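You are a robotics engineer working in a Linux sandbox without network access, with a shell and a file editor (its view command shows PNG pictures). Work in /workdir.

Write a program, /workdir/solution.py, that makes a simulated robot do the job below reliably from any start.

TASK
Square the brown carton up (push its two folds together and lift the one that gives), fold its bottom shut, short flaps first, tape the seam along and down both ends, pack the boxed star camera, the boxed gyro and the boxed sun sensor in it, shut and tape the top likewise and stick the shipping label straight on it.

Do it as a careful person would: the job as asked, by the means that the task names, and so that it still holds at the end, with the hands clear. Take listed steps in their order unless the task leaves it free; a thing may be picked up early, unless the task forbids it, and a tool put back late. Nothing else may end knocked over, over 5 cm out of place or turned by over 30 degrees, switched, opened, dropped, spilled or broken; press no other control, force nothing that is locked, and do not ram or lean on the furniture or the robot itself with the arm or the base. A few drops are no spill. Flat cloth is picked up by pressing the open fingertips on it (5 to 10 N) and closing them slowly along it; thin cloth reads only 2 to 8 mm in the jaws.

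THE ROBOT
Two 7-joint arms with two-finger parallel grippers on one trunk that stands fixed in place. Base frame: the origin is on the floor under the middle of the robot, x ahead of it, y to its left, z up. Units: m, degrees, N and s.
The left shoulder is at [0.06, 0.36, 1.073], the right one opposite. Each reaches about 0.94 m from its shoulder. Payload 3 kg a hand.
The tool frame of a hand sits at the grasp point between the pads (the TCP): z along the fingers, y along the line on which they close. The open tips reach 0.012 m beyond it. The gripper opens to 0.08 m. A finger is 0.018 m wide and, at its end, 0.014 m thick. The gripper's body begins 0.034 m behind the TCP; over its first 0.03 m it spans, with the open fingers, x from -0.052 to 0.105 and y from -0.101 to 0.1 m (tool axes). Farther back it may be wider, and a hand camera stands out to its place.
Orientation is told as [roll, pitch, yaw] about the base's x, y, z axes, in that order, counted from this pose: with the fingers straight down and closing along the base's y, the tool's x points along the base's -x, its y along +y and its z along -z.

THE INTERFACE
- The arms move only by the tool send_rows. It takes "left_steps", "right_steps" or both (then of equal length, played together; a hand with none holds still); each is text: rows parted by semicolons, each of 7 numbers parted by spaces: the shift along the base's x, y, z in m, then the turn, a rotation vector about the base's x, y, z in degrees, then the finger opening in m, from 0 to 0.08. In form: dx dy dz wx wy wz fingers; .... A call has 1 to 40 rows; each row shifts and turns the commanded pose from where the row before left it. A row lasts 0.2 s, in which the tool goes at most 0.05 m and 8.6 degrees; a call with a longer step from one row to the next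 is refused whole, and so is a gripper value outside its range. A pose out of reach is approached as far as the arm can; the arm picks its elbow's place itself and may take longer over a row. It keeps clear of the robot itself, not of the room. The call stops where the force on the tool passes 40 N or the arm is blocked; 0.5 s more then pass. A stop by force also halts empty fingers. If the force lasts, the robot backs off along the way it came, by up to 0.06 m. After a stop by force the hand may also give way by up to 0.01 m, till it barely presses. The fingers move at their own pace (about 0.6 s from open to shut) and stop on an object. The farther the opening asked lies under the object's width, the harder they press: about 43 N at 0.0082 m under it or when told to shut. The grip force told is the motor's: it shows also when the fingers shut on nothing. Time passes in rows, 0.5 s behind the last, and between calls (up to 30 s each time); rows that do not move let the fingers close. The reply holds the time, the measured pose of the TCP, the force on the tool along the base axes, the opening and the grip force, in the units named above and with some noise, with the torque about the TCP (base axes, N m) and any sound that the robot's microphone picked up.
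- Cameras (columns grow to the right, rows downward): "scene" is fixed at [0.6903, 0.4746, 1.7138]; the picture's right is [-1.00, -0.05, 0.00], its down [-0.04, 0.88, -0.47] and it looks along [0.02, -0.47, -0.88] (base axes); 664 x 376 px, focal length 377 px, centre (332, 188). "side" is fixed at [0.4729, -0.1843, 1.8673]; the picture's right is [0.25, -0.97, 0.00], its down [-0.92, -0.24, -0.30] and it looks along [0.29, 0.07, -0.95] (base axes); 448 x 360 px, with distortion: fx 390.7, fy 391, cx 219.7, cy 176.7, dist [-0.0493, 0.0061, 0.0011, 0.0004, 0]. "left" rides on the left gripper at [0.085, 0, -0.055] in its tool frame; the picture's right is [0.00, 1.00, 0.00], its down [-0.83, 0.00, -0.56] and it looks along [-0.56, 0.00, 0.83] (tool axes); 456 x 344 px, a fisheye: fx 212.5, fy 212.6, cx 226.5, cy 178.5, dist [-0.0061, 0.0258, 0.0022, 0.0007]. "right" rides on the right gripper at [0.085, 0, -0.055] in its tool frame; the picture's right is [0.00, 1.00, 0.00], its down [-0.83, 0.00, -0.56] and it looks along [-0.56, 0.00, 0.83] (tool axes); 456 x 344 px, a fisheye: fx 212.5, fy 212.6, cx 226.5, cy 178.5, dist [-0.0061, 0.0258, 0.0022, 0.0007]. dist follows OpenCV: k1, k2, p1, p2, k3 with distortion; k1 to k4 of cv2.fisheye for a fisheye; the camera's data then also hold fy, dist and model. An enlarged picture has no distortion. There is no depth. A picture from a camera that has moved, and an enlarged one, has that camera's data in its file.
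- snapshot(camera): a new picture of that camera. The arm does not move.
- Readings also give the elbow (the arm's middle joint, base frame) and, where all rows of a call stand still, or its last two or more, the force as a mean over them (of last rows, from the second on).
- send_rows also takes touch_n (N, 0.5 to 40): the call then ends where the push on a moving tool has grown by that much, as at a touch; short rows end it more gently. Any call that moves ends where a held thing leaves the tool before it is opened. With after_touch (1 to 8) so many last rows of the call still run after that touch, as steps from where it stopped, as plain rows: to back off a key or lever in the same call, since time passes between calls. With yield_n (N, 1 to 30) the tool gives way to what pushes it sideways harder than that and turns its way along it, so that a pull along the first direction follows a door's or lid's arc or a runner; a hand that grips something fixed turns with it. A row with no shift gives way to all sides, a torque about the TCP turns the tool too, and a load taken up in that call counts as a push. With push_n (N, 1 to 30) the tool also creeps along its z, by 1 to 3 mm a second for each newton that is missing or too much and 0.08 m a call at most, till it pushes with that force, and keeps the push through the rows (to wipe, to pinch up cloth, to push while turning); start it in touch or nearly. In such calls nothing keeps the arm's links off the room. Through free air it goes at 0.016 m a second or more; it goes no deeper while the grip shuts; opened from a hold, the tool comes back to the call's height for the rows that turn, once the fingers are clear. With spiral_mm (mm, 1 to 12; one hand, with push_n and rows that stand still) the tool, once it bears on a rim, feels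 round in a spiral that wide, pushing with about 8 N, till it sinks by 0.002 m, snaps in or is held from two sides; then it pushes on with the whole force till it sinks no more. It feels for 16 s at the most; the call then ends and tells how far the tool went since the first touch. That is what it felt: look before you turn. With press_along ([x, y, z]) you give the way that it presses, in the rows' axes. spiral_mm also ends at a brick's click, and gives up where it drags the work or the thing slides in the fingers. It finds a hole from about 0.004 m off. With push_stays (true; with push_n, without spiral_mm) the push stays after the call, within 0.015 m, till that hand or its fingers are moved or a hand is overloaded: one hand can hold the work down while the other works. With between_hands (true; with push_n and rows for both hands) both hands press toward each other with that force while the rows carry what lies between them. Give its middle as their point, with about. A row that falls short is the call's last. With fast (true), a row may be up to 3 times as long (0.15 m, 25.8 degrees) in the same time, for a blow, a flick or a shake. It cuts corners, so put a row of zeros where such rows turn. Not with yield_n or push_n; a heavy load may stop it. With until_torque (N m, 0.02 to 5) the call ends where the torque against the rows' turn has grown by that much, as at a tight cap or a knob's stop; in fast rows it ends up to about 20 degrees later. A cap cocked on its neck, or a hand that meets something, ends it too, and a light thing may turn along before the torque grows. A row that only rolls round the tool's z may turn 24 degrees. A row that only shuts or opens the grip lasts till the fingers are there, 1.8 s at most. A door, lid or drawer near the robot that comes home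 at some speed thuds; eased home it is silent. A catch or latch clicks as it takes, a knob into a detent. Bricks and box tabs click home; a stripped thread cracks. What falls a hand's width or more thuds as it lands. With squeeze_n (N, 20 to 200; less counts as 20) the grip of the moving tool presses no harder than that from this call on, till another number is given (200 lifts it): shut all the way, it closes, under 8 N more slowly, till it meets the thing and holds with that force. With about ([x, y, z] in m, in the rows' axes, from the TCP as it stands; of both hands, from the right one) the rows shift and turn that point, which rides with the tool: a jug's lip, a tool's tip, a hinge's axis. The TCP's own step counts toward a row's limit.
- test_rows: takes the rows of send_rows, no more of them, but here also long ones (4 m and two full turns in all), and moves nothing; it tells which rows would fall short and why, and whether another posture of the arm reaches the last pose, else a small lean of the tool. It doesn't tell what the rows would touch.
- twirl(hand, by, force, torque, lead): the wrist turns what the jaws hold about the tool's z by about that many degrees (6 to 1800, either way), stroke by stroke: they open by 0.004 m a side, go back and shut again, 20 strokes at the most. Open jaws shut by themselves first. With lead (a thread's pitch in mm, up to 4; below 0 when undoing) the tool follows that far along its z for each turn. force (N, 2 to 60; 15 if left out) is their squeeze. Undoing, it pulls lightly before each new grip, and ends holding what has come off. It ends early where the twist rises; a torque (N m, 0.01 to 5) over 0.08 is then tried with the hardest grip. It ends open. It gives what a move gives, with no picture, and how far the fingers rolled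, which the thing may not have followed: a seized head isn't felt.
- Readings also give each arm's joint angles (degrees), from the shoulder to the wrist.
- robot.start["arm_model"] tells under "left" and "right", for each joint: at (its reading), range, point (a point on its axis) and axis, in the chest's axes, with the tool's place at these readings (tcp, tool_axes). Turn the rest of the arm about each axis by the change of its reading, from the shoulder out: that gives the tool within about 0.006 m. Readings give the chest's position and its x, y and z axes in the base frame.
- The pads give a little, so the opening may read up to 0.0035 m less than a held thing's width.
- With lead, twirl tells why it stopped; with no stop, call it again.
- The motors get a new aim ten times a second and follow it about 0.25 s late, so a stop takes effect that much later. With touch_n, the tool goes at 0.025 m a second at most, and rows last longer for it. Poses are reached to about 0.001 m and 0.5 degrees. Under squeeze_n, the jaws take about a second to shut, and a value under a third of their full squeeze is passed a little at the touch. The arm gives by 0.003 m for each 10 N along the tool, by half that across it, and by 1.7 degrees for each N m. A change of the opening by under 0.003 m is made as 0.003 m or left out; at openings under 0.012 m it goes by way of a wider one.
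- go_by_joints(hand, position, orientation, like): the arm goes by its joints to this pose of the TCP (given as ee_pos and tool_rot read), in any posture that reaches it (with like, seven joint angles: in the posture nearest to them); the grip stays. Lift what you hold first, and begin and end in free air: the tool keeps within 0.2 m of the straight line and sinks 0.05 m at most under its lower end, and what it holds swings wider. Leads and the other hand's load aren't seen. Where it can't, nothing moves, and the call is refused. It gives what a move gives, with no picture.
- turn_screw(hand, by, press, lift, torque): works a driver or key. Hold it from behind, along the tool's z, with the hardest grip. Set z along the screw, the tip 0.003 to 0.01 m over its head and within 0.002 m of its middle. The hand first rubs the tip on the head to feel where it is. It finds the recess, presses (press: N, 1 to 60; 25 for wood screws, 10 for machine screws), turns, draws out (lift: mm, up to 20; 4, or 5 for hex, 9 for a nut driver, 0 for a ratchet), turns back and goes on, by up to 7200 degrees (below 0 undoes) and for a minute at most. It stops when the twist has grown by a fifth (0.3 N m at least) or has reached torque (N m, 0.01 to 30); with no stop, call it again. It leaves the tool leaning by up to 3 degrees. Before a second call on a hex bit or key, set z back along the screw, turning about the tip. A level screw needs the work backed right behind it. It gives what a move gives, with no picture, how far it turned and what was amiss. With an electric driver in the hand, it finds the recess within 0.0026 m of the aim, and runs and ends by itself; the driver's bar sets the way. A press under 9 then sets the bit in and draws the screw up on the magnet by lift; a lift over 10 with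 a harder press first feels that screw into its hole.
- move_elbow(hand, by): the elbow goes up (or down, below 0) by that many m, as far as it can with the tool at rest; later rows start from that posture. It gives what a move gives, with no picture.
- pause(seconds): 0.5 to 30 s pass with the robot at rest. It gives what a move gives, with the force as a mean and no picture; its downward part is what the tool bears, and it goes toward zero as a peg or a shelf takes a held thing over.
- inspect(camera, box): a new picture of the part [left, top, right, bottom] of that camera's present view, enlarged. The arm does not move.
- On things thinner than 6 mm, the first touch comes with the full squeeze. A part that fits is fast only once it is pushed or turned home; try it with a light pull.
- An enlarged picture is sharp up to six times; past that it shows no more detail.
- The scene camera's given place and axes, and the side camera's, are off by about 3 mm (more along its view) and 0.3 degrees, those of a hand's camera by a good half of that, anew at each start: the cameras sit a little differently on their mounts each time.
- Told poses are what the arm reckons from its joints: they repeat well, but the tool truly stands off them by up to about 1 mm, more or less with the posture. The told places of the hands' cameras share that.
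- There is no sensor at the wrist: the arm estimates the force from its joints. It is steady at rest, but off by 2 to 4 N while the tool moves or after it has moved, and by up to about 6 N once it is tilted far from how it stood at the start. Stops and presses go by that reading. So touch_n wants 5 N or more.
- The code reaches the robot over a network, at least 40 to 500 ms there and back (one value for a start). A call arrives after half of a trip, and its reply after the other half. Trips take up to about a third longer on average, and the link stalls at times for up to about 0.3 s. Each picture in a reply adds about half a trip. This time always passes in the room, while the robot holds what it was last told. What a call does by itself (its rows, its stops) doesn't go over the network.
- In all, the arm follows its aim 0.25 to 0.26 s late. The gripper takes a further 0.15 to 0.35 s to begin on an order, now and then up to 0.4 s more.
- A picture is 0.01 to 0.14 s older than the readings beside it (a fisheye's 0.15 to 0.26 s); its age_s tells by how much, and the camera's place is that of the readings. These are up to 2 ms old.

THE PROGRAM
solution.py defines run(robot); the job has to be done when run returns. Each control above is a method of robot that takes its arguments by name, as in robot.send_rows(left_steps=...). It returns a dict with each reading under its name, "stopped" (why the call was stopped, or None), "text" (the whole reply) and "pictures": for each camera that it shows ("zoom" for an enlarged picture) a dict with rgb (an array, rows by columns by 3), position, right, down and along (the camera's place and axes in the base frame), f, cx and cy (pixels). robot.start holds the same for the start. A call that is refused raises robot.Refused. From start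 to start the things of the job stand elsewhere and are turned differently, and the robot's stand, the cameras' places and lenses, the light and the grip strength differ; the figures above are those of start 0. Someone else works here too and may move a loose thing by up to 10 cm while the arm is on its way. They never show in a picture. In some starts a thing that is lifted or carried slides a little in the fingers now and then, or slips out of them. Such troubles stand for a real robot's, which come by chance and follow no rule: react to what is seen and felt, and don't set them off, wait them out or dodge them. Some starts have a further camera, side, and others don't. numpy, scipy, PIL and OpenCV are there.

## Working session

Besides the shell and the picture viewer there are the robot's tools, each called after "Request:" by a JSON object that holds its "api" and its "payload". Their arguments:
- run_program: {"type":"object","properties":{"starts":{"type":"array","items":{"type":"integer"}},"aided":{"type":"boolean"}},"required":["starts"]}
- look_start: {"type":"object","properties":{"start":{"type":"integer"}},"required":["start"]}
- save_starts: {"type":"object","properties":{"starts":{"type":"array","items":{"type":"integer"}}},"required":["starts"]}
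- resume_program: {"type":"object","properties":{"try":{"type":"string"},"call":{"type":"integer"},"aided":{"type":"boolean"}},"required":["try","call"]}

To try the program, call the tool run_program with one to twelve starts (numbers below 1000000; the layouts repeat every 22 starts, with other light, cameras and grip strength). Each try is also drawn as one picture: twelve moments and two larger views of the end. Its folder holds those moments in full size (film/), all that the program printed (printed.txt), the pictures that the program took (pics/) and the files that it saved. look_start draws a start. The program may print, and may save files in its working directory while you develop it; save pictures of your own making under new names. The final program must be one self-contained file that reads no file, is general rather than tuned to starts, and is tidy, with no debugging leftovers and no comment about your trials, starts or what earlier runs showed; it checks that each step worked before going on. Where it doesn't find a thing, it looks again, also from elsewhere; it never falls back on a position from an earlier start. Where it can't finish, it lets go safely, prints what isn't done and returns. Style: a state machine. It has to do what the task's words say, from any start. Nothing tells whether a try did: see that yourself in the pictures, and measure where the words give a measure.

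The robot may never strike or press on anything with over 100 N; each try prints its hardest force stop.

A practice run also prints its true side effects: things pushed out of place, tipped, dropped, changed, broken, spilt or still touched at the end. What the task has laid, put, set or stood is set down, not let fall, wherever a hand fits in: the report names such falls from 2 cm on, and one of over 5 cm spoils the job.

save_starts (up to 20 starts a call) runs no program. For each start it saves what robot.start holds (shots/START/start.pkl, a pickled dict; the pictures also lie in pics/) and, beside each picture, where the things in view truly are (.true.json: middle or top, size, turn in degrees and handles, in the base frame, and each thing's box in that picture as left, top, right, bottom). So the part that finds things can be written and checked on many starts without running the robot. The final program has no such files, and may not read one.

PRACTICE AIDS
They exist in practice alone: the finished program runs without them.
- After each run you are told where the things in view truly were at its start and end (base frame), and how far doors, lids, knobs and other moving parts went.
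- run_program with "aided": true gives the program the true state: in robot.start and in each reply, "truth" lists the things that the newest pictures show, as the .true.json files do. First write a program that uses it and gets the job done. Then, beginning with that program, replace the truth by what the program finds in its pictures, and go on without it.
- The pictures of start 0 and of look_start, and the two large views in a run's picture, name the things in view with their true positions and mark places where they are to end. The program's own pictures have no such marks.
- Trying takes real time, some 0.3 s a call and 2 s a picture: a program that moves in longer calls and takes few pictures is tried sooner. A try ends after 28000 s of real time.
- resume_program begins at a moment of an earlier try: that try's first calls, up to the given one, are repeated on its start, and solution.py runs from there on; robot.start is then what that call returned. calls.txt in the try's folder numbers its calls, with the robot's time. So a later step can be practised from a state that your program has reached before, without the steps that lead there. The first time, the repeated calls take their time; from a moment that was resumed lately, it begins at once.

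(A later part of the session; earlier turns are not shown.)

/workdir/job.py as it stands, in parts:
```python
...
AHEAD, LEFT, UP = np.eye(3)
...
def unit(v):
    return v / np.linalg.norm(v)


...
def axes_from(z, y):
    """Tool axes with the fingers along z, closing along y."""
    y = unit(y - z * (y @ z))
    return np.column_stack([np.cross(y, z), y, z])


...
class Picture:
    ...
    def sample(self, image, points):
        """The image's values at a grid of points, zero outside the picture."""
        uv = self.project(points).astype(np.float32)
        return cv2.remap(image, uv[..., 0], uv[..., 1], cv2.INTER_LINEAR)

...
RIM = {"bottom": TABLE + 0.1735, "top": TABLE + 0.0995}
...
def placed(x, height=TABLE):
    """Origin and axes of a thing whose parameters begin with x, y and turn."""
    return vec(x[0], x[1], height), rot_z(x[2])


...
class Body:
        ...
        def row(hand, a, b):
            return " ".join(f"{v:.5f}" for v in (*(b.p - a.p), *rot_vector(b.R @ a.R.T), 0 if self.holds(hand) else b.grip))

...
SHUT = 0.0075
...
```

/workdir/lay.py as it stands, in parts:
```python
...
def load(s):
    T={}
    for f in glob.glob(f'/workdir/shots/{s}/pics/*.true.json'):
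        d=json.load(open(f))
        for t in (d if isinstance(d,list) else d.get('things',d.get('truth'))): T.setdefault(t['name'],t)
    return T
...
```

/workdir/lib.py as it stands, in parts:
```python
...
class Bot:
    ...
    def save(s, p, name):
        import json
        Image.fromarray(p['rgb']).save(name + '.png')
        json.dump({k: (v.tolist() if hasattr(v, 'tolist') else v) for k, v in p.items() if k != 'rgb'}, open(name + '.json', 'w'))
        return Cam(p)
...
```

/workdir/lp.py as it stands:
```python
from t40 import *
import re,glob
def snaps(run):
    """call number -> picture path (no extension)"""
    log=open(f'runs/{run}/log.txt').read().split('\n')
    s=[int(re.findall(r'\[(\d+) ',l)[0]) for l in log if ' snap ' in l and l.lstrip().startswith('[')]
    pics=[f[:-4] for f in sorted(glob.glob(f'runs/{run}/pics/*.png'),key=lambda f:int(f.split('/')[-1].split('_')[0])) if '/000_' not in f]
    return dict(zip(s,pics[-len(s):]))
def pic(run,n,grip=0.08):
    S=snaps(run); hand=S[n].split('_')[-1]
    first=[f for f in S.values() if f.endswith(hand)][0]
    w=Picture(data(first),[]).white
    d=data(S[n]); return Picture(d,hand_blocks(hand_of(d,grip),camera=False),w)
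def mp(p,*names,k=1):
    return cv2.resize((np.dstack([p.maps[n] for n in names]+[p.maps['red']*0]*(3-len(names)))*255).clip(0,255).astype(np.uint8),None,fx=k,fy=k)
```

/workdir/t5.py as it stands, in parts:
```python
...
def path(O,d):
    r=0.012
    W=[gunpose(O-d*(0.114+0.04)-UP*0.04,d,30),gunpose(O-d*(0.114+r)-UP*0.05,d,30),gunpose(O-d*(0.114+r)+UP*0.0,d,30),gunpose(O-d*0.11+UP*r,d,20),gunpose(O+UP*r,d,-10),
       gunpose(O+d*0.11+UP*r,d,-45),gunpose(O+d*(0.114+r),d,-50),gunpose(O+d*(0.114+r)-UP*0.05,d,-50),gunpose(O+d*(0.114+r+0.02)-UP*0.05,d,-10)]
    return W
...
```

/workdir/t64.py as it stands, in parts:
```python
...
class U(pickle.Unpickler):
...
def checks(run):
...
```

View /workdir/v/a.png

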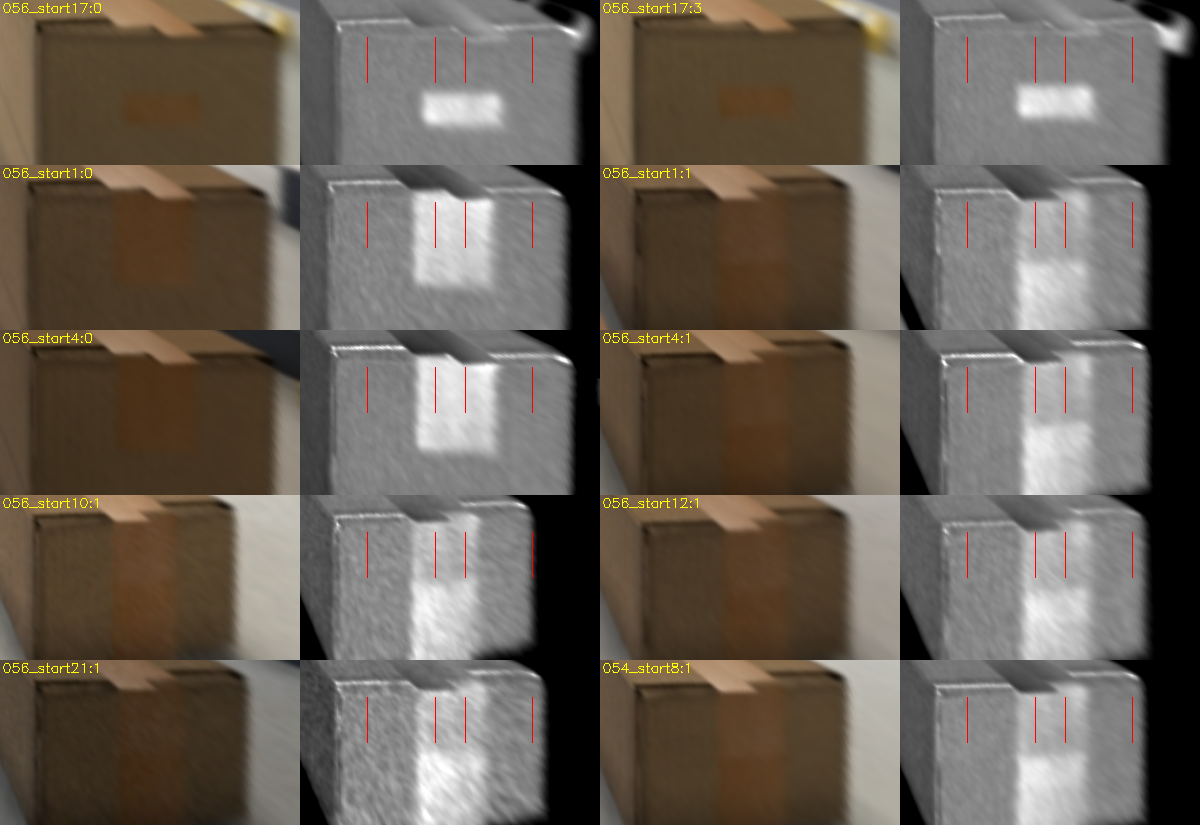

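```bash
cd /workdir; for r in 17 4 1; do echo == $r; awk '/^STATE tape/{n++} n==1' runs/056_start$r/log.txt | awk '/^STATE check_tape/{exit} 1' | grep -v "^ *truth\|snap\|^ *find" | grep -A1 "roll:\|tape:" | sed -E 's/\| L [^|]*//; s/q\[[^]]*\]//' | grep -v "^--" | cut -c1-170 | head -34 | tail -30; done
```

```text
== 17
 [85 186s] tape:1818 go_b | R [ 0.8454 -0.4726 0.9282] F[1 1 1] g0.0498 
 [86 188s] travel:1391 send 
 [87 189s] tape:1821 send 
 [88 194s] tape:1822 send 
 [90 196s] take:1466 send | R [ 0.8352 -0.4767 0.8141] F[2 0 0] g0.0498 
 [97 213s] tape:1828 send | R [ 0.8893 -0.117 1.0109] F[-1 0 -7] g0.0221 
 [98 215s] tape:1829 send | R [ 0.8738 -0.1103 1.0106] F[ 0 0 -7] g0.0221 
 TEXT heard: rip / stopped in row 1 (right hand): the force on the tool changed by as much as was asked; the commanded pose now lies on the row's line, as far along as th
 [99 216s] tape:1833 send | R [ 0.8729 -0.1099 1.0097] F[ 3 -1 -6] g0.0221 
 [100 218s] tape:1834 send | R [ 0.8721 -0.1095 1.0439] F[ 3 0 -5] g0.0224 
 [101 221s] tape:1835 send | R [ 0.865 -0.1056 1.0789] F[ 1 0 -7] g0.0221 
 [102 224s] tape:1836 send | R [ 0.8322 -0.0921 1.0811] F[ 0 -2 1] g0.0221 
 [103 228s] tape:1837 send | R [ 0.6925 -0.0372 1.1034] F[1 1 3] g0.0224 
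 TEXT heard: rip, rip, rip
 [104 232s] tape:1838 send 
 [105 234s] tape:1840 send | R [ 0.6924 -0.0364 1.1032] F[0 0 4] g0.0224 
 [106 239s] tape:1841 send | R [0.4026 0.0744 1.0151] F[ 0 0 -1] g0.0228 
 TEXT heard: rip, rip, rip, rip
 [107 243s] tape:1842 send | R [0.3581 0.092 0.9568] F[-1 0 -6] g0.0221 
 [108 244s] tape:1843 send | R [0.3704 0.0873 0.9572] F[-4 1 -7] g0.0221 
 TEXT heard: rip
 [109 246s] tape:1844 send | R [0.3707 0.0871 0.9158] F[-5 2 -5] g0.0221 
 TEXT heard: rip
 [110 249s] tape:1845 send | R [0.4385 0.0597 1.0174] F[-1 -1 -7] g0.0228 
 [111 250s] tape:1847 send | R [0.4618 0.0508 1.0331] F[-2 0 -5] g0.0228 
 [112 252s] tape:1847 send | R [0.4724 0.0471 1.0378] F[-2 0 -6] g0.0228 
 [113 253s] tape:1847 send | R [0.4837 0.0427 1.0413] F[-2 0 -6] g0.0228 
 [114 255s] tape:1850 send | R [0.4276 0.0647 1.0398] F[ 1 1 -7] g0.0228 
 [115 257s] tape:1851 send | R [ 0.4521 -0.1274 1.0417] F[-3 0 -5] g0.0228 
STATE put_gun_back call 115 t=257 wall=409
== 4
 [85 193s] travel:1391 send 
 [86 194s] tape:1821 send 
 [87 199s] tape:1822 send 
 [89 202s] take:1466 send | R [ 0.6722 -0.381 0.8141] F[ 1 1 -2] g0.05 
 [96 219s] tape:1828 send | R [ 0.8936 -0.1098 1.0095] F[-2 -1 -3] g0.022 
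 [97 220s] tape:1829 send | R [ 0.8784 -0.1047 1.0097] F[-2 0 -4] g0.022 
 TEXT heard: rip / stopped in row 1 (right hand): the force on the tool changed by as much as was asked; the commanded pose now lies on the row's line, as far along as th
 [98 222s] tape:1833 send | R [ 0.8775 -0.105 1.0095] F[ 3 -2 -4] g0.022 
 [99 224s] tape:1834 send | R [ 0.8777 -0.1049 1.0432] F[ 1 -2 -4] g0.022 
 TEXT heard: rip
 [100 227s] tape:1835 send | R [ 0.8697 -0.1004 1.079 ] F[-2 0 -4] g0.022 
 [101 230s] tape:1836 send | R [ 0.8376 -0.0886 1.0802] F[-1 -2 2] g0.022 
 TEXT heard: rip
 [102 234s] tape:1837 send | R [ 0.6986 -0.0344 1.1034] F[-1 0 8] g0.022 
 TEXT heard: rip, rip, rip
 [103 239s] tape:1838 send 
 [104 240s] tape:1840 send | R [ 0.6976 -0.0342 1.1039] F[-4 2 6] g0.022 
 [105 246s] tape:1841 send | R [0.4085 0.0772 1.0155] F[-1 -1 2] g0.0224 
 TEXT heard: rip, rip, rip, rip
 [106 250s] tape:1842 send | R [0.3624 0.0947 0.9562] F[-2 0 -3] g0.022 
 [107 252s] tape:1843 send | R [0.3748 0.0901 0.9569] F[-10 4 -2] g0.022 
 TEXT heard: rip
 [108 254s] tape:1844 send | R [0.375 0.09 0.9153] F[-8 3 -2] g0.022 
 TEXT heard: rip
 [109 257s] tape:1845 send | R [0.4436 0.0633 1.0175] F[-4 0 -5] g0.022 
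 [110 259s] tape:1847 send | R [0.4668 0.0551 1.0322] F[-4 -1 -4] g0.022 
 [111 260s] tape:1847 send | R [0.4774 0.0516 1.0374] F[-5 0 -6] g0.022 
 [112 262s] tape:1850 send | R [0.432 0.0684 1.0389] F[-3 1 -4] g0.022 
 [113 265s] tape:1851 send | R [ 0.4567 -0.1241 1.0411] F[-4 1 -3] g0.022 
STATE put_gun_back call 113 t=265 wall=413
== 1
 [71 140s] tape:1818 go_b | R [ 0.7837 -0.3372 0.9275] F[1 0 0] g0.0501 
 [72 143s] travel:1391 send 
 [73 144s] tape:1821 send 
 [74 148s] tape:1822 send 
 [76 150s] take:1466 send | R [ 0.7637 -0.3362 0.8137] F[ 1 -1 1] g0.0501 
 [83 165s] tape:1828 send | R [ 0.8907 -0.0703 1.01 ] F[ 2 -3 -3] g0.0219 
 [84 167s] tape:1829 send | R [ 0.8775 -0.0661 1.0095] F[ 3 -3 -4] g0.0219 
 TEXT heard: rip / stopped in row 1 (right hand): the force on the tool changed by as much as was asked; the commanded pose now lies on the row's line, as far along as th
 [85 168s] tape:1833 send | R [ 0.8757 -0.0655 1.0102] F[ 6 -4 -3] g0.0219 
 [86 170s] tape:1834 send | R [ 0.8755 -0.0652 1.0446] F[ 8 -4 -4] g0.0219 
 TEXT heard: rip
 [87 172s] tape:1835 send | R [ 0.8668 -0.0615 1.0794] F[ 1 -1 -3] g0.0219 
 [88 175s] tape:1836 send | R [ 0.8325 -0.0503 1.0802] F[2 0 3] g0.0219 
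 TEXT heard: rip
 [89 179s] tape:1837 send | R [ 0.6908 -0.0021 1.1035] F[ 4 -1 6] g0.0219 
 TEXT heard: rip, rip, rip
 [90 184s] tape:1838 send 
 [91 185s] tape:1840 send | R [ 0.6903 -0.0019 1.1034] F[ 4 -3 6] g0.0219 
 [92 190s] tape:1841 send | R [0.3966 0.0954 1.0162] F[ 2 -1 4] g0.0222 
 TEXT heard: rip, rip, rip
 [93 194s] tape:1842 send | R [0.3504 0.111 0.9572] F[ 2 -1 -2] g0.0219 
 [94 196s] tape:1843 send | R [0.3635 0.1063 0.958 ] F[-2 -1 -2] g0.0219 
 TEXT heard: rip
 [95 198s] tape:1844 send | R [0.3634 0.1064 0.9162] F[-3 0 0] g0.0219 
 TEXT heard: rip
 [96 200s] tape:1845 send | R [0.4331 0.0833 1.0181] F[ 1 -1 -2] g0.0219 
 [97 202s] tape:1847 send | R [0.457 0.075 1.0332] F[ 3 -1 -4] g0.0219 
 [98 203s] tape:1850 send | R [0.4212 0.0864 1.0405] F[ 3 -1 -3] g0.0219 
 [99 205s] tape:1851 send | R [ 0.4551 -0.1035 1.0428] F[ 3 -3 -5] g0.0219 
STATE put_gun_back call 99 t=205 wall=368
```

```bash
cd /workdir; for r in 17 4; do echo == $r; awk '/^STATE tape/{n++} n==1' runs/056_start$r/log.txt | awk '/^STATE put_gun/{exit} 1' | awk '/tape:1828/{p=1} p' | grep -v "^ *find" | sed -E 's/\| L [^|]*//; s/q\[[^]]*\]//; s/truth: brown carton (\[[^]]*\] y[-0-9.]*).*roller/c \1 roller/' | tr '\n' ' ' | sed 's/ \[\([0-9]* [0-9]*s\)\]/\n\1/g' | sed 's/tape:[0-9]* send . R//; s/stopped in row.*measured one//' | cut -c1-210; echo; done; grep -c snap runs/056_start17/log.txt; grep -n "heard.*snap" runs/056_start17/log.txt | head
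```

```text
== 17

97 213s  [ 0.8893 -0.117 1.0109] F[-1 0 -7] g0.0221   c [0.618, -0.093, 0.866] y-21.0 roller [-0.0009 -0.1404 -0.0486] 
98 215s  [ 0.8738 -0.1103 1.0106] F[ 0 0 -7] g0.0221   TEXT heard: rip / stopped in row 1 (right hand): the force on the tool changed by as much as was asked; the commanded pose now lies on the row's line, as f
99 216s  [ 0.8729 -0.1099 1.0097] F[ 3 -1 -6] g0.0221   c [0.618, -0.093, 0.867] y-21.0 roller [-0.0011 -0.1238 -0.0508] 
100 218s  [ 0.8721 -0.1095 1.0439] F[ 3 0 -5] g0.0224   c [0.618, -0.093, 0.867] y-21.0 roller [-0.0014 -0.1224 -0.0162] 
101 221s  [ 0.865 -0.1056 1.0789] F[ 1 0 -7] g0.0221   c [0.618, -0.093, 0.866] y-21.0 roller [ 0.0002 -0.1168 0.0167] 
102 224s  [ 0.8322 -0.0921 1.0811] F[ 0 -2 1] g0.0221   TEXT heard: snap, rip  c [0.618, -0.093, 0.866] y-21.0 roller [ 0.0019 -0.0941 0.0094] 
103 228s  [ 0.6925 -0.0372 1.1034] F[1 1 3] g0.0224   TEXT heard: rip, rip, rip  c [0.618, -0.093, 0.866] y-21.0 roller [0.0017 0.0062 0.0077] 
104 232s tape:1838 send   c [0.618, -0.093, 0.866] y-21.0 roller [0.0021 0.0069 0.0077] 
105 234s  [ 0.6924 -0.0364 1.1032] F[0 0 4] g0.0224   c [0.618, -0.093, 0.866] y-21.0 roller [0.0023 0.0069 0.0076] 
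106 239s  [0.4026 0.0744 1.0151] F[ 0 0 -1] g0.0228   TEXT heard: rip, rip, rip, rip  c [0.618, -0.093, 0.866] y-21.0 roller [-0.0003 0.1071 -0.0001] 
107 243s  [0.3581 0.092 0.9568] F[-1 0 -6] g0.0221   c [0.618, -0.093, 0.866] y-21.0 roller [ 0.0002 0.136 -0.0151] 
108 244s  [0.3704 0.0873 0.9572] F[-4 1 -7] g0.0221   TEXT heard: rip  c [0.618, -0.093, 0.866] y-21.0 roller [ 0.0003 0.1231 -0.0156] 
109 246s  [0.3707 0.0871 0.9158] F[-5 2 -5] g0.0221   TEXT heard: rip  c [0.618, -0.093, 0.866] y-21.0 roller [ 0.0003 0.1228 -0.057 ] 
110 249s  [0.4385 0.0597 1.0174] F[-1 -1 -7] g0.0228   c [0.621, -0.093, 0.867] y-21.0 roller [-0.0009 0.1236 -0.0556] 
111 250s  [0.4618 0.0508 1.0331] F[-2 0 -5] g0.0228   c [0.621, -0.093, 0.866] y-21.0 roller [ 0.0001 0.1258 -0.0548] 
112 252s  [0.4724 0.0471 1.0378] F[-2 0 -6] g0.0228   c [0.621, -0.093, 0.866] y-21.0 roller [ 0.0008 0.1264 -0.0549] 
113 253s  [0.4837 0.0427 1.0413] F[-2 0 -6] g0.0228   c [0.62, -0.093, 0.866] y-21.0 roller [ 0.0004 0.127 -0.0555] 
114 255s  [0.4276 0.0647 1.0398] F[ 1 1 -7] g0.0228   c [0.62, -0.093, 0.866] y-21.0 roller [ 0.0004 0.1635 -0.0485] 
115 257s  [ 0.4521 -0.1274 1.0417] F[-3 0 -5] g0.0228   TEXT heard: snap  c [0.62, -0.093, 0.866] y-21.0 roller [-0.1699 0.0435 -0.0317] 

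== 4

96 219s  [ 0.8936 -0.1098 1.0095] F[-2 -1 -3] g0.022   c [0.622, -0.088, 0.866] y-21.0 roller [ 0.0019 -0.1392 -0.05 ] 
97 220s  [ 0.8784 -0.1047 1.0097] F[-2 0 -4] g0.022   TEXT heard: rip / stopped in row 1 (right hand): the force on the tool changed by as much as was asked; the commanded pose now lies on the row's line, as fa
98 222s  [ 0.8775 -0.105 1.0095] F[ 3 -2 -4] g0.022   c [0.621, -0.088, 0.866] y-21.0 roller [ 0.0003 -0.1244 -0.0516] 
99 224s  [ 0.8777 -0.1049 1.0432] F[ 1 -2 -4] g0.022   TEXT heard: rip  c [0.621, -0.088, 0.866] y-21.0 roller [-0.0002 -0.1243 -0.0177] 
100 227s  [ 0.8697 -0.1004 1.079 ] F[-2 0 -4] g0.022   c [0.621, -0.088, 0.866] y-21.0 roller [ 0.0006 -0.1164 0.017 ] 
101 230s  [ 0.8376 -0.0886 1.0802] F[-1 -2 2] g0.022   TEXT heard: rip  c [0.621, -0.088, 0.866] y-21.0 roller [ 0.0007 -0.095 0.0087] 
102 234s  [ 0.6986 -0.0344 1.1034] F[-1 0 8] g0.022   TEXT heard: rip, rip, rip  c [0.622, -0.088, 0.866] y-21.0 roller [0.0009 0.0054 0.0081] 
103 239s tape:1838 send   c [0.622, -0.088, 0.866] y-21.0 roller [0.0008 0.0056 0.0084] 
104 240s  [ 0.6976 -0.0342 1.1039] F[-4 2 6] g0.022   c [0.622, -0.088, 0.866] y-21.0 roller [0.0008 0.0055 0.0083] 
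105 246s  [0.4085 0.0772 1.0155] F[-1 -1 2] g0.0224   TEXT heard: rip, rip, rip, rip  c [0.622, -0.088, 0.866] y-21.0 roller [0.0002 0.104 0.0025] 
106 250s  [0.3624 0.0947 0.9562] F[-2 0 -3] g0.022   c [0.622, -0.088, 0.866] y-21.0 roller [ 0. 0.1358 -0.0163] 
107 252s  [0.3748 0.0901 0.9569] F[-10 4 -2] g0.022   TEXT heard: rip  c [0.624, -0.089, 0.866] y-21.0 roller [ 0.0005 0.1228 -0.0165] 
108 254s  [0.375 0.09 0.9153] F[-8 3 -2] g0.022   TEXT heard: rip  c [0.624, -0.089, 0.866] y-21.0 roller [ 0.0001 0.1224 -0.0575] 
109 257s  [0.4436 0.0633 1.0175] F[-4 0 -5] g0.022   c [0.626, -0.089, 0.866] y-20.0 roller [-0.0003 0.1218 -0.0548] 
110 259s  [0.4668 0.0551 1.0322] F[-4 -1 -4] g0.022   c [0.626, -0.089, 0.866] y-20.0 roller [ 0.0006 0.1253 -0.0557] 
111 260s  [0.4774 0.0516 1.0374] F[-5 0 -6] g0.022   TEXT heard: snap  c [0.626, -0.089, 0.866] y-20.0 roller [ 0.0008 0.1257 -0.0552] 
112 262s  [0.432 0.0684 1.0389] F[-3 1 -4] g0.022   c [0.626, -0.089, 0.866] y-20.0 roller [-0. 0.1628 -0.0491] 
113 265s  [ 0.4567 -0.1241 1.0411] F[-4 1 -3] g0.022   c [0.624, -0.088, 0.866] y-20.0 roller [-0.1707 0.0421 -0.0314] 

106
190: TEXT heard: snap, rip
221: TEXT heard: snap
282: TEXT heard: snap, rip
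307: TEXT heard: snap
371: TEXT heard: snap, rip
397: TEXT heard: snap
465: TEXT heard: snap, rip
496: TEXT heard: snap
554: TEXT heard: snap, rip
587: TEXT heard: snap
```

```bash
cd /workdir; cat > t65.py <<'E'
from t64 import *
class G(tuple):
    def __new__(c,*a): return tuple.__new__(c,a)
job.Grasp=G
for run in sorted(glob.glob('runs/05[1-6]_start*')):
    if not os.path.exists(run+'/log.txt'): continue
    log=open(run+'/log.txt').read()
    out=[]
    for m in list(re.finditer(r'STATE put_gun_back call (\d+)',log))[:2]:
        n,J=U(open(f'{run}/state_{m[1]}.pkl','rb')).load(); out.append(J.body.readings['right_gripper_force'])
    segs=re.findall(r'STATE tape .*?STATE ',log,re.S)[:3]
    pat=[''.join(('|' if not h else 'S'*h.count('snap')+'r'*h.count('rip')+' ') for h in re.findall(r'heard: ([a-z, ]*)',s)) for s in segs]
    g=[max(map(float,re.findall(r'\| R [^|]*? g(0.02\d*) ',s) or [0])) for s in segs]
    print(run[5:],out,pat,g)
E
sed -i '1a import os' t65.py; python3 t65.py; grep -n "slip tape" -B6 runs/056_start17/log.txt | head -22 | cut -c1-260
```

```text
051_start14 [37.7, 37.5] ['r r r rrr rrrr r r S ', 'r r r rrr rrr r Srr r S '] [0.0224, 0.0224]
051_start17 [] ['', ' '] [0.0221, 0.0221]
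051_start2 [25.9, 26.6] ['r r r rrr rrr r r S ', 'Srr Sr r r rrr rrr r Srr r S '] [0.0226, 0.0226]
051_start4 [] [] []
052_start4 [] [] []
053_start11 [33.4, 33.0] ['r r r rrr rrrr r r S ', 'r r r rrr rrrr r Srr r S '] [0.0225, 0.0224]
053_start19 [] [] []
053_start20 [] [] []
053_start21 [] [] []
053_start3 [33.6, 33.9] ['r rrr rrrr r r S ', '', 'r r rrr rrr r Srr r S '] [0.0222, 0.022, 0.0222]
053_start5 [] [] []
053_start6 [] ['', '', ''] [0.0219, 0.0219, 0.0219]
053_start7 [] [] []
054_start19 [35.7, 36.0] ['r r r rrr r rrr r r S ', 'r r r rrr rrr Sr S ', 'r r r rrr rrr r r Sr S '] [0.0224, 0.0224, 0.0221]
054_start20 [31.0, 30.7] ['r r r rrr rrr r r S ', 'Srr Sr r r rrr rrr r Srr r S '] [0.0228, 0.0226]
054_start21 [] [''] [0.0218]
054_start5 [38.0, 38.0] ['r r r rrr rrrr r r S ', 'r r rrr rrr r Srr r S '] [0.0222, 0.0222]
054_start6 [] [' ', '', ''] [0.0219, 0.0, 0.0]
054_start7 [21.4, 22.2] ['r r rrr rrrr r S ', 'r r r rrr rrr r Sr S '] [0.0229, 0.0232]
054_start8 [36.1, 36.0] ['r r r rrr rrrr r r S ', 'r r r rrr rrr r r Sr S '] [0.0223, 0.022]
054_start9 [22.4, 23.0] ['r r r rrr rrr r r S ', 'r Sr rrr rrr r Srr r S ', 'Srr Sr r r rrr rrr r Srr r S '] [0.0228, 0.0234, 0.0234]
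055_start8 [36.3] ['r r r rrr rrrr r S '] [0.0225]
056_start1 [32.7, 31.8] ['r r r rrr rrr r r S ', 'r r r rrr rrr r Srr r S ', 'r r r rrr rrrr r Srr r S '] [0.0222, 0.0225, 0.0225]
056_start10 [36.1, 35.9] ['r r r rrr rrrr r r S ', 'r r r rrr rrrr r Srr r S '] [0.0222, 0.0222]
056_start12 [29.7, 30.1] ['r r r rrr rrr r r S ', 'Srr Sr r r rrr rrrr r Srr r S '] [0.0229, 0.0228]
056_start13 [35.3, 34.8] ['r r rrr rrrr r r S ', 'r r rrr rrr r Srr r S '] [0.0222, 0.0222]
056_start17 [21.1, 21.1] ['r Sr rrr rrrr r r S ', 'r Sr rrr rrr S ', 'r Sr rrr rrr r S '] [0.0228, 0.0224, 0.0231]
056_start21 [32.6, 33.1] ['r r r rrr rrr r r S ', 'r r r rrr rrrr r Srr r S '] [0.0223, 0.0226]
056_start4 [36.0, 35.9] ['r r r rrr rrrr r r S ', 'r r r rrr rrrr r Srr r S '] [0.0224, 0.0224]
056_start6 [32.0] ['r r r rrr rrr r r S '] [0.0223]
171- truth: brown carton [0.618, -0.093, 0.866] y-21.0 t90 lb=92.0 lw=87.4 fb=90.4 bb=90.3 lt=0.0 rb=91.8 ft=0.7 bt=0.5
172- [93 201s] take:1470 snap right
173- [94 202s] take:1476 send | R [ 0.8345 -0.4767 0.7923] F[ 2 0 -3] g0.0221 q[-21 70 25 52 -26 63 2]
174- truth: brown carton [0.618, -0.093, 0.866] y-21.0 t90 lb=92.0 lw=87.4 fb=90.4 bb=90.3 lt=0.0 rb=91.8 ft=0.7 bt=0.5
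175- [95 209s] travel:1391 send | R [ 0.8404 -0.268 1.0481] F[ 0 -2 -7] g0.0221 q[-42 59 56 82 59 52 90]
176- [96 209s] gun_slip:1516 snap right
177:    slip tape gun [0. 0. 0.] truth: red tape gun [0.838, -0.266, 1.008] y159.0 t90
--
220- [115 257s] tape:1851 send | L [0.6953 0.1893 1.0241] F[0 0 2] g0.0799 q[-49 66 82 90 -26 74 -82] | R [ 0.4521 -0.1274 1.0417] F[-3 0 -5] g0.0228 q[-90 54 103 156 106 28 -34]
221- TEXT heard: snap
222- truth: brown carton [0.62, -0.093, 0.866] y-21.0 t90 bb=90.3 lb=91.9 fb=90.3 lw=87.4 rb=91.8 bt=1.4 lt=0.0 roller [-0.1699 0.0435 -0.0317]
223-STATE put_gun_back call 115 t=257 wall=409
224- [116 262s] travel:1391 send | R [ 0.8321 -0.4742 0.8138] F[ 0 0 -4] g0.0221 q[-19 65 20 56 -22 62 2]
225- [117 262s] gun_slip:1516 snap right
226:    slip tape gun [ 0.    -0.002  7.   ] truth: red tape gun [0.868, -0.459, 0.807] y-2.0 t8
--
263- truth: lb=91.9 lw=87.4 fb=90.3 bb=90.3 lt=0.0 rb=91.8 bt=1.0 ft=1.0
264- [140 300s] take:1470 snap right
265- [141 302s] take:1476 send | R [ 0.8326 -0.4714 0.7936] F[ 0 -1 -3] g0.0221 q[-15 66 13 55 -14 60 -3]
266- truth: lb=91.9 lw=87.4 fb=90.3 bb=90.3 lt=0.0 rb=91.8 bt=0.6 ft=1.4
267- [142 308s] travel:1391 send | R [ 0.8355 -0.2684 1.0498] F[ 0 0 -5] g0.0221 q[-34 49 40 83 76 60 85]
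268- [143 308s] gun_slip:1516 snap right
```

```bash
cd /workdir; cat > t66.py <<'E'
from t64 import *
ims=[]
for run,i in [a.split(':') for a in sys.argv[1:]]:
    calls,form,x,l=checks(run)[int(i)]
    top,M=placed(x,RIM[form]+SHUT); row=[]
    for c,side in ((calls[-1],-1),(calls[-2],1)):
        p=pic(run,c); at=top+M[:,1]*side*0.1135-UP*0.035
        ax=axes_from(unit(at-p.eye),-UP); ax=np.column_stack([np.cross(ax[:,1],ax[:,2]),ax[:,1],ax[:,2]]); 
        z=ax[:,2]; r=unit(np.cross(z,UP)); d=np.cross(z,r)
        u,v=np.meshgrid(np.linspace(-0.075,0.075,300),np.linspace(-0.065,0.065,260))
        im=p.sample(p.rgb,at+u[...,None]*r+v[...,None]*d); im=(255*(im/np.percentile(im,75)*0.45).clip(0,1)**0.8).astype(np.uint8)
        row.append(im.copy())
    im=np.hstack(row); cv2.putText(im,run+':'+i+' '+form,(2,12),0,0.45,(255,255,0)); ims.append(im)
if len(ims)%2: ims.append(ims[0]*0)
Image.fromarray(np.vstack([np.hstack(ims[i:i+2]) for i in range(0,len(ims),2)])).save('v/a.png')
E
python3 t66.py 056_start10:0 056_start10:1 056_start12:0 056_start12:1 054_start9:0 054_start9:1 056_start17:0 054_start9:2
```

```text
(no output)
```

View /workdir/v/a.png

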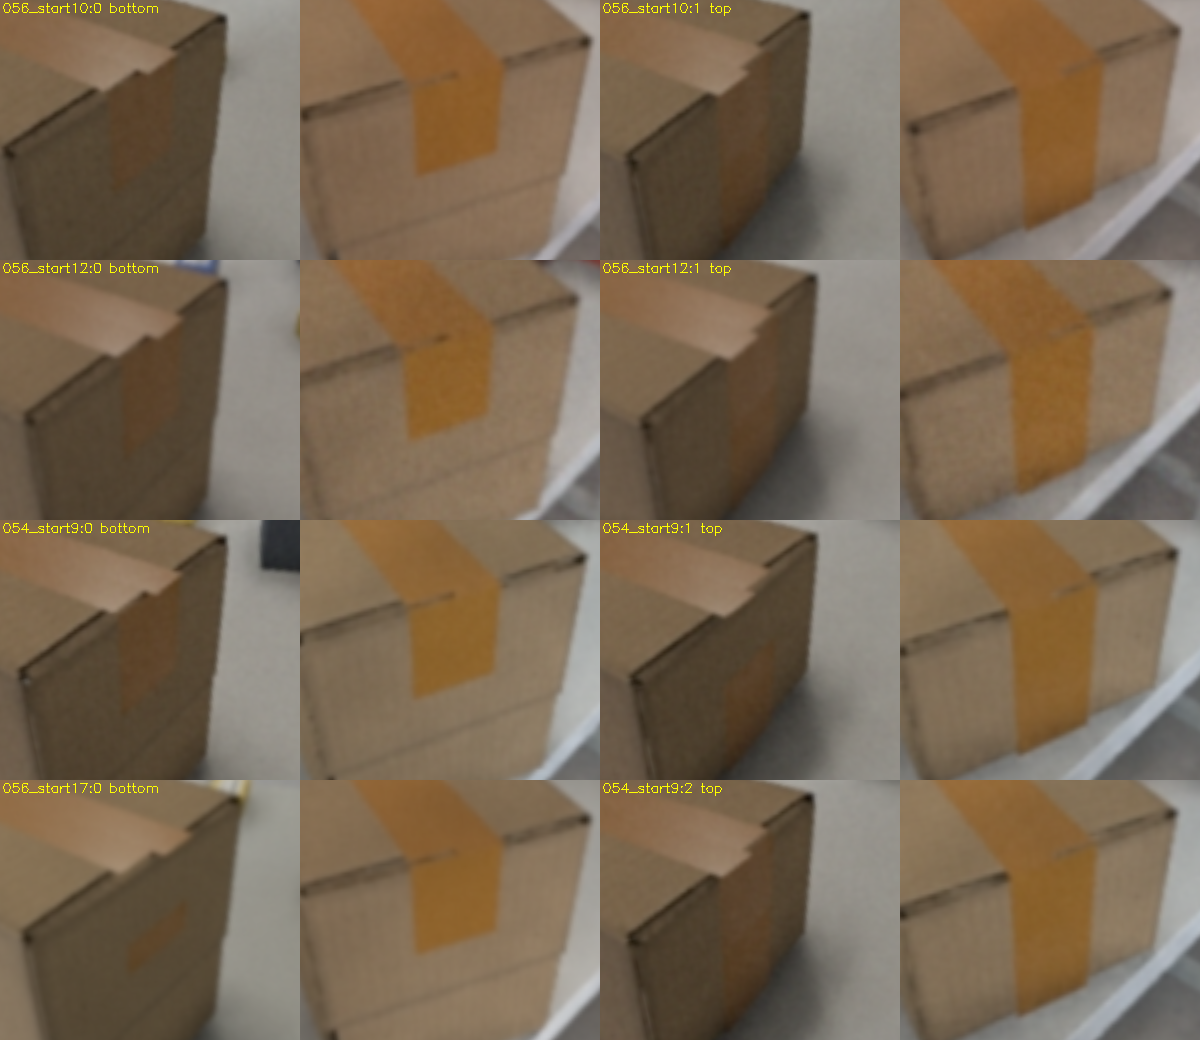

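```bash
cd /workdir; cat > tl.sh <<'E'
#!/bin/bash
# tl.sh RUN N : compact log of the Nth taping
awk -v k=$2 '/^STATE tape/{n++} n==k' runs/$1/log.txt | awk '/^STATE (put_gun|recover)/{exit} 1' | awk '/slip tape/{p=1} p' | grep -v "^ *find" | sed -E 's/\| L [^|]*//; s/q\[[^]]*\]//; s/truth: brown carton (\[[^]]*\] y[-0-9.]*).*roller/c \1 r/; s/truth:.*roller/r/' | tr '\n' ' ' | sed 's/ \[\([0-9]*\) [0-9]*s\]/\n\1/g' | sed 's/tape:[0-9]* send . R \[[^]]*\]//; s/stopped in row.*measured one//; s/stopped in row.*as far along[^c]*//; s/TEXT heard://' | tr -s ' ' | cut -c1-170; echo
E
chmod +x tl.sh; ./tl.sh 056_start12 2 | head -8;  ./tl.sh 056_start10 2 | head -16; grep -n "^tip_over: \|^take_label: " -B14 runs/056_start21/log.txt | cut -c1-250
```

```text
 slip tape gun [ 0.002 0. -3.125] truth: red tape gun [0.841, -0.267, 0.932] y160.0 t90 
284 F[ 1 4 -6] g0.0219 c [0.622, -0.103, 0.792] y161.0 r [ 0.0093 -0.1387 -0.0515] 
285 F[ 0 4 -7] g0.0219 rip, snap, rip / c [0.622, -0.103, 0.792] y161.0 r [ 0.0088 -0.1272 -0.0513] 
286 F[ 4 2 -7] g0.0219 c [0.622, -0.103, 0.792] y161.0 r [ 0.0092 -0.1263 -0.0525] 
287 F[ 4 3 -7] g0.0219 snap, rip c [0.622, -0.103, 0.792] y161.0 r [ 0.0091 -0.1264 -0.0195] 
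288 F[ 1 2 -8] g0.0219 rip c [0.622, -0.103, 0.792] y161.0 r [ 0.0107 -0.1197 0.0143] 
289 F[3 3 3] g0.0221 rip c [0.622, -0.103, 0.792] y161.0 r [ 0.0114 -0.0933 0.0108] 
290 F[3 3 9] g0.0226 rip, rip, rip c [0.622, -0.103, 0.792] y161.0 r [0.0121 0.0047 0.009 ] 
 slip tape gun [0. 0. 0.] truth: red tape gun [0.851, -0.213, 0.937] y161.0 t90 
281 F[-2 -4 -7] g0.0218 c [0.628, -0.053, 0.792] y161.0 r [ 0.0009 -0.1403 -0.051 ] 
282 F[-1 -6 -8] g0.0218 rip / c [0.628, -0.053, 0.792] y161.0 r [ 0.0009 -0.1236 -0.0505] 
283 F[ 2 -6 -8] g0.0218 c [0.628, -0.053, 0.792] y161.0 r [-0.0001 -0.1238 -0.0517] 
284 F[ 2 -5 -10] g0.0218 rip c [0.628, -0.053, 0.792] y161.0 r [-0.0019 -0.1233 -0.0176] 
285 F[-2 -5 -8] g0.0218 c [0.628, -0.053, 0.792] y161.0 r [-0.0001 -0.1162 0.0159] 
286 F[-1 -5 -2] g0.0218 rip c [0.628, -0.053, 0.792] y161.0 r [-0.0004 -0.0962 0.008 ] 
287 F[ 0 -5 1] g0.0218 rip, rip, rip c [0.628, -0.053, 0.792] y161.0 r [-0.0007 0.003 0.0074] 
288 tape:1838 send c [0.628, -0.053, 0.792] y161.0 r [-0.0004 0.0039 0.0074] 
289 F[-3 -6 3] g0.0218 c [0.628, -0.053, 0.792] y161.0 r [-0.0002 0.0039 0.0074] 
290 F[-2 -4 -3] g0.0222 rip, rip, rip, rip c [0.628, -0.053, 0.792] y161.0 r [-0.0006 0.1023 0.0038] 
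291 F[-3 -3 -7] g0.0218 c [0.628, -0.053, 0.792] y161.0 r [ 0.0002 0.1343 -0.0137] 
292 F[-12 0 -8] g0.0218 rip c [0.629, -0.053, 0.792] y161.0 r [ 0.0014 0.1238 -0.0156] 
293 F[-9 -1 -6] g0.0218 rip, snap, rip c [0.629, -0.053, 0.792] y161.0 r [ 0.0015 0.1234 -0.057 ] 
294 F[-3 -4 -8] g0.0222 rip c [0.63, -0.054, 0.792] y161.0 r [ 0.0001 0.1208 -0.0553] 
295 F[-7 -3 -7] g0.0222 snap c [0.63, -0.054, 0.792] y161.0 r [ 0.0002 0.1261 -0.0563] 
235- [120 254s] look_from:1397 go_b | L [0.557 0.2004 1.139 ] F[-1 0 -1] g0.0798 q[-45 -1 61 108 4 83 -54]
236- [121 256s] look_from:1397 go_b | L [0.5655 0.2122 1.1392] F[0 0 0] g0.0798 q[ 7 -9 7 120 10 63 -59]
237- [122 256s] look_from:1398 snap left
238- [123 256s] look_from:1398 snap right
239-    find bottom: [ 0.6518  0.0005 66.875   0.125  90.     90.     90.     90.    ] fits [(0.96, 0.91)] truth: brown carton [0.621, -0.072, 0.866] y-20.0 t90 brown carton inside [0.648, 0.0, 0.911] y-20.0 tNone fb=90.3 lb=92.6 bb=90.3 lw=87.4 rb=9
240- [124 260s] look_from:1395 send | L [0.4796 0.1382 1.0675] F[0 0 0] g0.0798 q[ 11 -23 17 150 23 28 -29] | R [ 0.756 -0.1562 1.0331] F[ 1 2 -2] g0.0799 q[ -14 52 43 58 -5 87 -104]
241- [125 260s] look_from:1398 snap left
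242- [126 260s] look_from:1398 snap right
243-    shares [1. 1. 1.]
244-STATE tip_over call 126 t=260 wall=437
245- [127 264s] travel:1391 send | L [0.6946 0.1225 0.9674] F[-2 -1 1] g0.0299 q[ 16 27 -6 104 68 58 -159] | R [ 0.6071 -0.1213 0.9685] F[ 0 -1 -2] g0.03 q[ -45 38 74 141 26 -27 -100]
246- [128 265s] tip_over:1723 send | L [0.6943 0.1085 0.8925] F[-2 0 1] g0.0299 q[ 17 35 -6 102 74 56 -166] | R [ 0.6076 -0.108 0.9027] F[-1 -1 -2] g0.03 q[-24 37 46 140 -3 -33 -71]
247- TEXT right hand out of reach, approached as far as the arm can: row 3 (row 3: joint 6 at its end (1 is at the shoulder); short by 0.01 m and 0.0 degrees)
248- truth: brown carton [0.621, -0.072, 0.866] y-20.0 t90 fb=90.3 bb=90.3 bt=1.5 ft=0.5 lb=92.6 rb=90.9 lw=87.4 rt=-0.0
249:tip_over: a pose is out of reach
--
681- [367 737s] travel:1391 send | R [ 0.5495 -0.4211 1.1001] F[0 1 0] g0.0799 q[-30 -11 22 126 4 65 -10]
682- [368 740s] look_from:1395 send | L [0.6552 0.4225 0.9611] F[-1 1 -1] g0.0794 q[ -8 15 2 115 -1 48 -6]
683- [369 740s] look_from:1398 snap left
684-    find label feeder: [  0.709   0.426 -17.   ] fits [(0.76, 0.61)] truth: shipping label [0.709, 0.427, 0.815] y-106.0 t0 label feeder [0.734, 0.42, 0.777] y-106.0 t0
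685- [370 742s] travel:1391 send | L [0.6552 0.4228 1.0704] F[1 0 0] g0.0794 q[ -8 8 2 108 0 63 -6]
686- [371 746s] travel:1391 go_b | L [0.6088 0.4499 1.0694] F[1 0 1] g0.0794 q[ -20 -6 7 133 -138 9 31]
687- [372 748s] travel:1391 send | L [0.6092 0.4493 0.8506] F[ 0 -1 2] g0.03 q[ -21 20 13 136 -160 38 55]
688- [373 749s] take_label:1959 send | L [0.6239 0.4462 0.8244] F[0 0 1] g0.03 q[ -20 26 13 132 -159 40 53]
689- truth: brown carton [0.626, -0.083, 0.792] y161.0 t90 shipping label [0.709, 0.427, 0.815] y-106.0 t0 bt=90.3 bb=90.0
690- [374 752s] take_label:1960 send | L [0.6626 0.434 0.8375] F[-1 0 2] g0.03 q[ -19 28 13 126 -154 36 49]
691- truth: brown carton [0.626, -0.083, 0.792] y161.0 t90 shipping label [0.709, 0.427, 0.821] y-106.0 t0 bt=90.3 bb=90.0
692- [375 753s] take_label:1961 send | L [0.6617 0.4342 0.8371] F[-3 0 3] g0.0004 q[ -19 28 13 126 -154 36 49]
693- TEXT stopped in row 1 (left hand): the force on the tool passed its limit at 40 N (the readings are from after the stop); the commanded pose is now the measured one
694- truth: brown carton [0.626, -0.083, 0.792] y161.0 t90 shipping label [0.712, 0.426, 0.827] y-106.0 t1 bt=90.3 bb=90.0
695:take_label: stopped in row 1 (left hand): the force on the tool passed its limit at 40 N (the readings are from after the stop); the commanded pose is now the measured one
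```

```bash
cd /workdir; awk '/^STATE make_room/{p=1} /^STATE square_up/{exit} p' runs/056_start6/log.txt | cut -c1-230 | head -50; grep -n "find sun" runs/056_start6/log.txt | cut -c1-200 | head -8
```

```text
STATE make_room call 3 t=2 wall=13
 [4 7s] travel:1391 send | R [ 0.5499 -0.4197 1.1 ] F[0 1 1] g0.08 q[ 1 -11 -8 126 -2 64 -6]
 [5 8s] travel:1391 send | L [0.67 0.2701 1.1001] F[-1 -1 -2] g0.08 q[ 5 11 4 100 -1 69 9]
 [6 13s] travel:1391 go_b | L [0.7194 0.2503 1.0697] F[ 1 0 -1] g0.08 q[ -25 11 34 124 -15 8 -172]
 [7 16s] travel:1391 send | L [0.9013 0.1626 0.8555] F[0 1 0] g0.08 q[ 4 64 11 66 -30 12 -159]
 [8 16s] take_box:1558 snap left
    find sun sensor: [ 0.9182  0.1602 80.1562  0.      0.74  ] fits [(0.99, 0.95)] truth: sun sensor [0.916, 0.161, 0.756] y80.0 t0
 [9 17s] take:1466 send | L [0.9079 0.1619 0.8108] F[1 0 0] g0.08 q[ 6 71 9 58 -30 12 -157]
 truth: lt=0.0 ft=0.0 lw=2.0 bt=0.0 lb=0.0 fb=0.0 bb=0.0
 [10 19s] take:1467 send | L [0.9087 0.1619 0.766 ] F[0 0 1] g0.08 q[ 7 79 9 50 -30 12 -158]
 truth: lt=0.0 ft=0.0 lw=2.0 bt=0.0 lb=0.0 fb=0.0 bb=0.0
 [11 22s] take:1469 send | L [0.9088 0.1618 0.7664] F[0 1 0] g0.0 q[ 7 79 9 50 -30 12 -158]
 truth: lt=0.0 ft=0.0 lw=2.0 bt=0.0 lb=0.0 fb=0.0 bb=0.0
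 [12 22s] take:1470 snap left
make_room: the fingers missed the sun sensor
STATE recover call 12 t=22 wall=39
 [13 24s] free_hands:2034 send | L [0.9088 0.1618 0.7664] F[0 1 0] g0.015 q[ 7 79 9 50 -30 12 -158]
 [14 25s] free_hands:2034 send | R [ 0.5502 -0.4197 1.0999] F[0 2 0] g0.08 q[ 1 -10 -8 126 -2 64 -6]
 [15 26s] free_hands:2034 send | L [0.8959 0.164 0.8063] F[ 0 0 -1] g0.015 q[ 6 69 7 64 -32 9 -154] | R [ 0.5502 -0.4195 1.145 ] F[ 0 -2 0] g0.08 q[ 1 -12 -7 121 -2 71 -6]
 [16 29s] free_hands:2034 send | L [0.8959 0.1637 1.0707] F[ 1 0 -1] g0.015 q[ 1 44 18 70 -25 29 -163] | R [ 0.5502 -0.4195 1.1448] F[0 0 0] g0.08 q[ 1 -12 -7 121 -2 71 -6]
 [17 32s] look_from:1395 send | L [0.7217 0.2495 1.0709] F[1 1 0] g0.015 q[ -19 10 27 123 -17 8 -168]
 [18 38s] look_from:1395 go_b | L [0.67 0.2702 1.1001] F[ 0 -1 0] g0.015 q[ 1 11 8 100 -2 69 9]
 [19 40s] look_from:1395 send | L [0.6696 0.2697 1.1 ] F[ 0 0 -2] g0.0798 q[ 2 11 8 100 -2 69 10] | R [ 0.67 -0.2195 1.1001] F[ 0 -1 0] g0.08 q[10 13 3 98 -1 70 14]
 [20 40s] look_from:1398 snap left
 [21 40s] look_from:1398 snap right
    find tape gun: [ 0.7483 -0.2476  6.375   0.    ] fits [(0.41, 0.47), (0.91, 0.82)] truth: red tape gun [0.751, -0.248, 0.769] y5.0 t0
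    find gyro: [ 0.653   0.3545 16.4062  0.      0.74  ] fits [(0.88, 0.84)] truth: gyro [0.656, 0.356, 0.76] y-163.0 t0
    find sun sensor: [ 0.9421  0.0836 77.8125  0.      0.74  ] fits [(0.84, 0.78)] truth: sun sensor [0.946, 0.085, 0.756] y80.0 t0
    find star camera: [  0.6783  -0.4002 138.9844   0.       0.74  ] fits [(0.95, 0.87), (0.95, 0.88)] truth: star camera [0.68, -0.398, 0.761] y142.0 t0
STATE set_right call 21 t=40 wall=62
STATE survey call 21 t=40 wall=62
 [22 42s] look_from:1395 send | L [0.6698 0.2702 1.0999] F[ 0 0 -2] g0.0798 q[ 1 11 8 100 -1 69 9] | R [ 0.6706 -0.2212 1.1002] F[1 0 1] g0.08 q[10 12 3 98 0 69 13]
 [23 42s] look_from:1398 snap left
 [24 42s] look_from:1398 snap right
    find tape gun: [ 0.7485 -0.2472  6.375   0.    ] fits [(0.4, 0.49), (0.92, 0.82)] truth: red tape gun [0.751, -0.248, 0.769] y5.0 t0
    find label feeder: [ 0.7891  0.427  -1.625 ] fits [(0.84, 0.76)] truth: shipping label [0.792, 0.43, 0.815] y-90.0 t0 label feeder [0.818, 0.43, 0.777] y-90.0 t0
    find gyro: [ 0.6536  0.3543 15.9375  0.      0.74  ] fits [(0.85, 0.85)] truth: gyro [0.656, 0.356, 0.76] y-163.0 t0
    find sun sensor: [ 0.9422  0.0836 77.8125  0.      0.74  ] fits [(0.86, 0.79)] truth: sun sensor [0.946, 0.085, 0.756] y80.0 t0
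    find star camera: [  0.6785  -0.3994 138.75     0.       0.74  ] fits [(0.95, 0.87), (0.95, 0.87)] truth: star camera [0.68, -0.398, 0.761] y142.0 t0
    find flat: [0.7346 0.1131 0.375  2.    ] fits [(0.98, 0.95)] truth: brown carton inside [0.692, 0.115, 0.818] y-90.0 tNone lb=0.0 lw=2.0 rb=-0.0 fb=0.0 bb=0.0 lt=0.0 ft=0.0
    find leaflet: [ 1.085   0.0383 -1.25  ] fits [(0.38, 0.33), (0.63, 0.46), (0.63, 0.46), (0.26, 0.27), (0.33, 0.49), (0.6, 0.58)] truth: 
STATE make_room call 24 t=42 wall=69
 [25 47s] travel:1391 send | R [ 0.7329 -0.2673 0.9286] F[ 0 1 -1] g0.0499 q[ 6 31 2 96 -1 53 2]
 [26 47s] reach_for_gun:1501 snap right
    find tape gun: [ 0.7475 -0.25    5.25    0.    ] fits [(0.95, 0.81)] truth: red tape gun [0.751, -0.248, 0.769] y5.0 t0
 [27 47s] take_gun:1506 snap right
    find tape gun: [ 0.7482 -0.2493  5.4375  0.    ] fits [(0.95, 0.82)] truth: red tape gun [0.751, -0.248, 0.769] y5.0 t0
 [28 48s] take:1466 send | R [ 0.713 -0.2692 0.8145] F[ 0 -1 -1] g0.0499 q[ 6 39 2 102 -1 39 3]
 truth: rb=-0.0 rt=-0.0 bb=0.0 bt=0.0 lb=0.0 lw=2.0 fb=0.0
 [29 51s] take:1467 send | R [ 0.7129 -0.2691 0.7691] F[1 0 2] g0.0499 q[ 7 45 1 100 -1 36 3]
8:    find sun sensor: [ 0.9124  0.16   77.8125  0.      0.74  ] fits [(0.86, 0.84)] truth: sun sensor [0.916, 0.161, 0.756] y80.0 t0
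18:    find sun sensor: [ 0.9182  0.1602 80.1562  0.      0.74  ] fits [(0.99, 0.95)] truth: sun sensor [0.916, 0.161, 0.756] y80.0 t0
39:    find sun sensor: [ 0.9421  0.0836 77.8125  0.      0.74  ] fits [(0.84, 0.78)] truth: sun sensor [0.946, 0.085, 0.756] y80.0 t0
49:    find sun sensor: [ 0.9422  0.0836 77.8125  0.      0.74  ] fits [(0.86, 0.79)] truth: sun sensor [0.946, 0.085, 0.756] y80.0 t0
391:    find sun sensor: [ 0.9426  0.0837 75.9375  0.      0.74  ] fits [(0.83, 0.77)] truth: sun sensor [0.946, 0.085, 0.756] y80.0 t0
409:    find sun sensor: [ 0.9425  0.0839 76.4062  0.      0.74  ] fits [(0.8, 0.74)] truth: sun sensor [0.946, 0.085, 0.756] y80.0 t0
427:    find sun sensor: [ 0.9427  0.0835 75.      0.      0.74  ] fits [(0.8, 0.74)] truth: sun sensor [0.946, 0.085, 0.756] y80.0 t0
445:    find sun sensor: [ 0.9433  0.0846 75.      0.      0.74  ] fits [(0.82, 0.77)] truth: sun sensor [0.946, 0.085, 0.756] y80.0 t0
```

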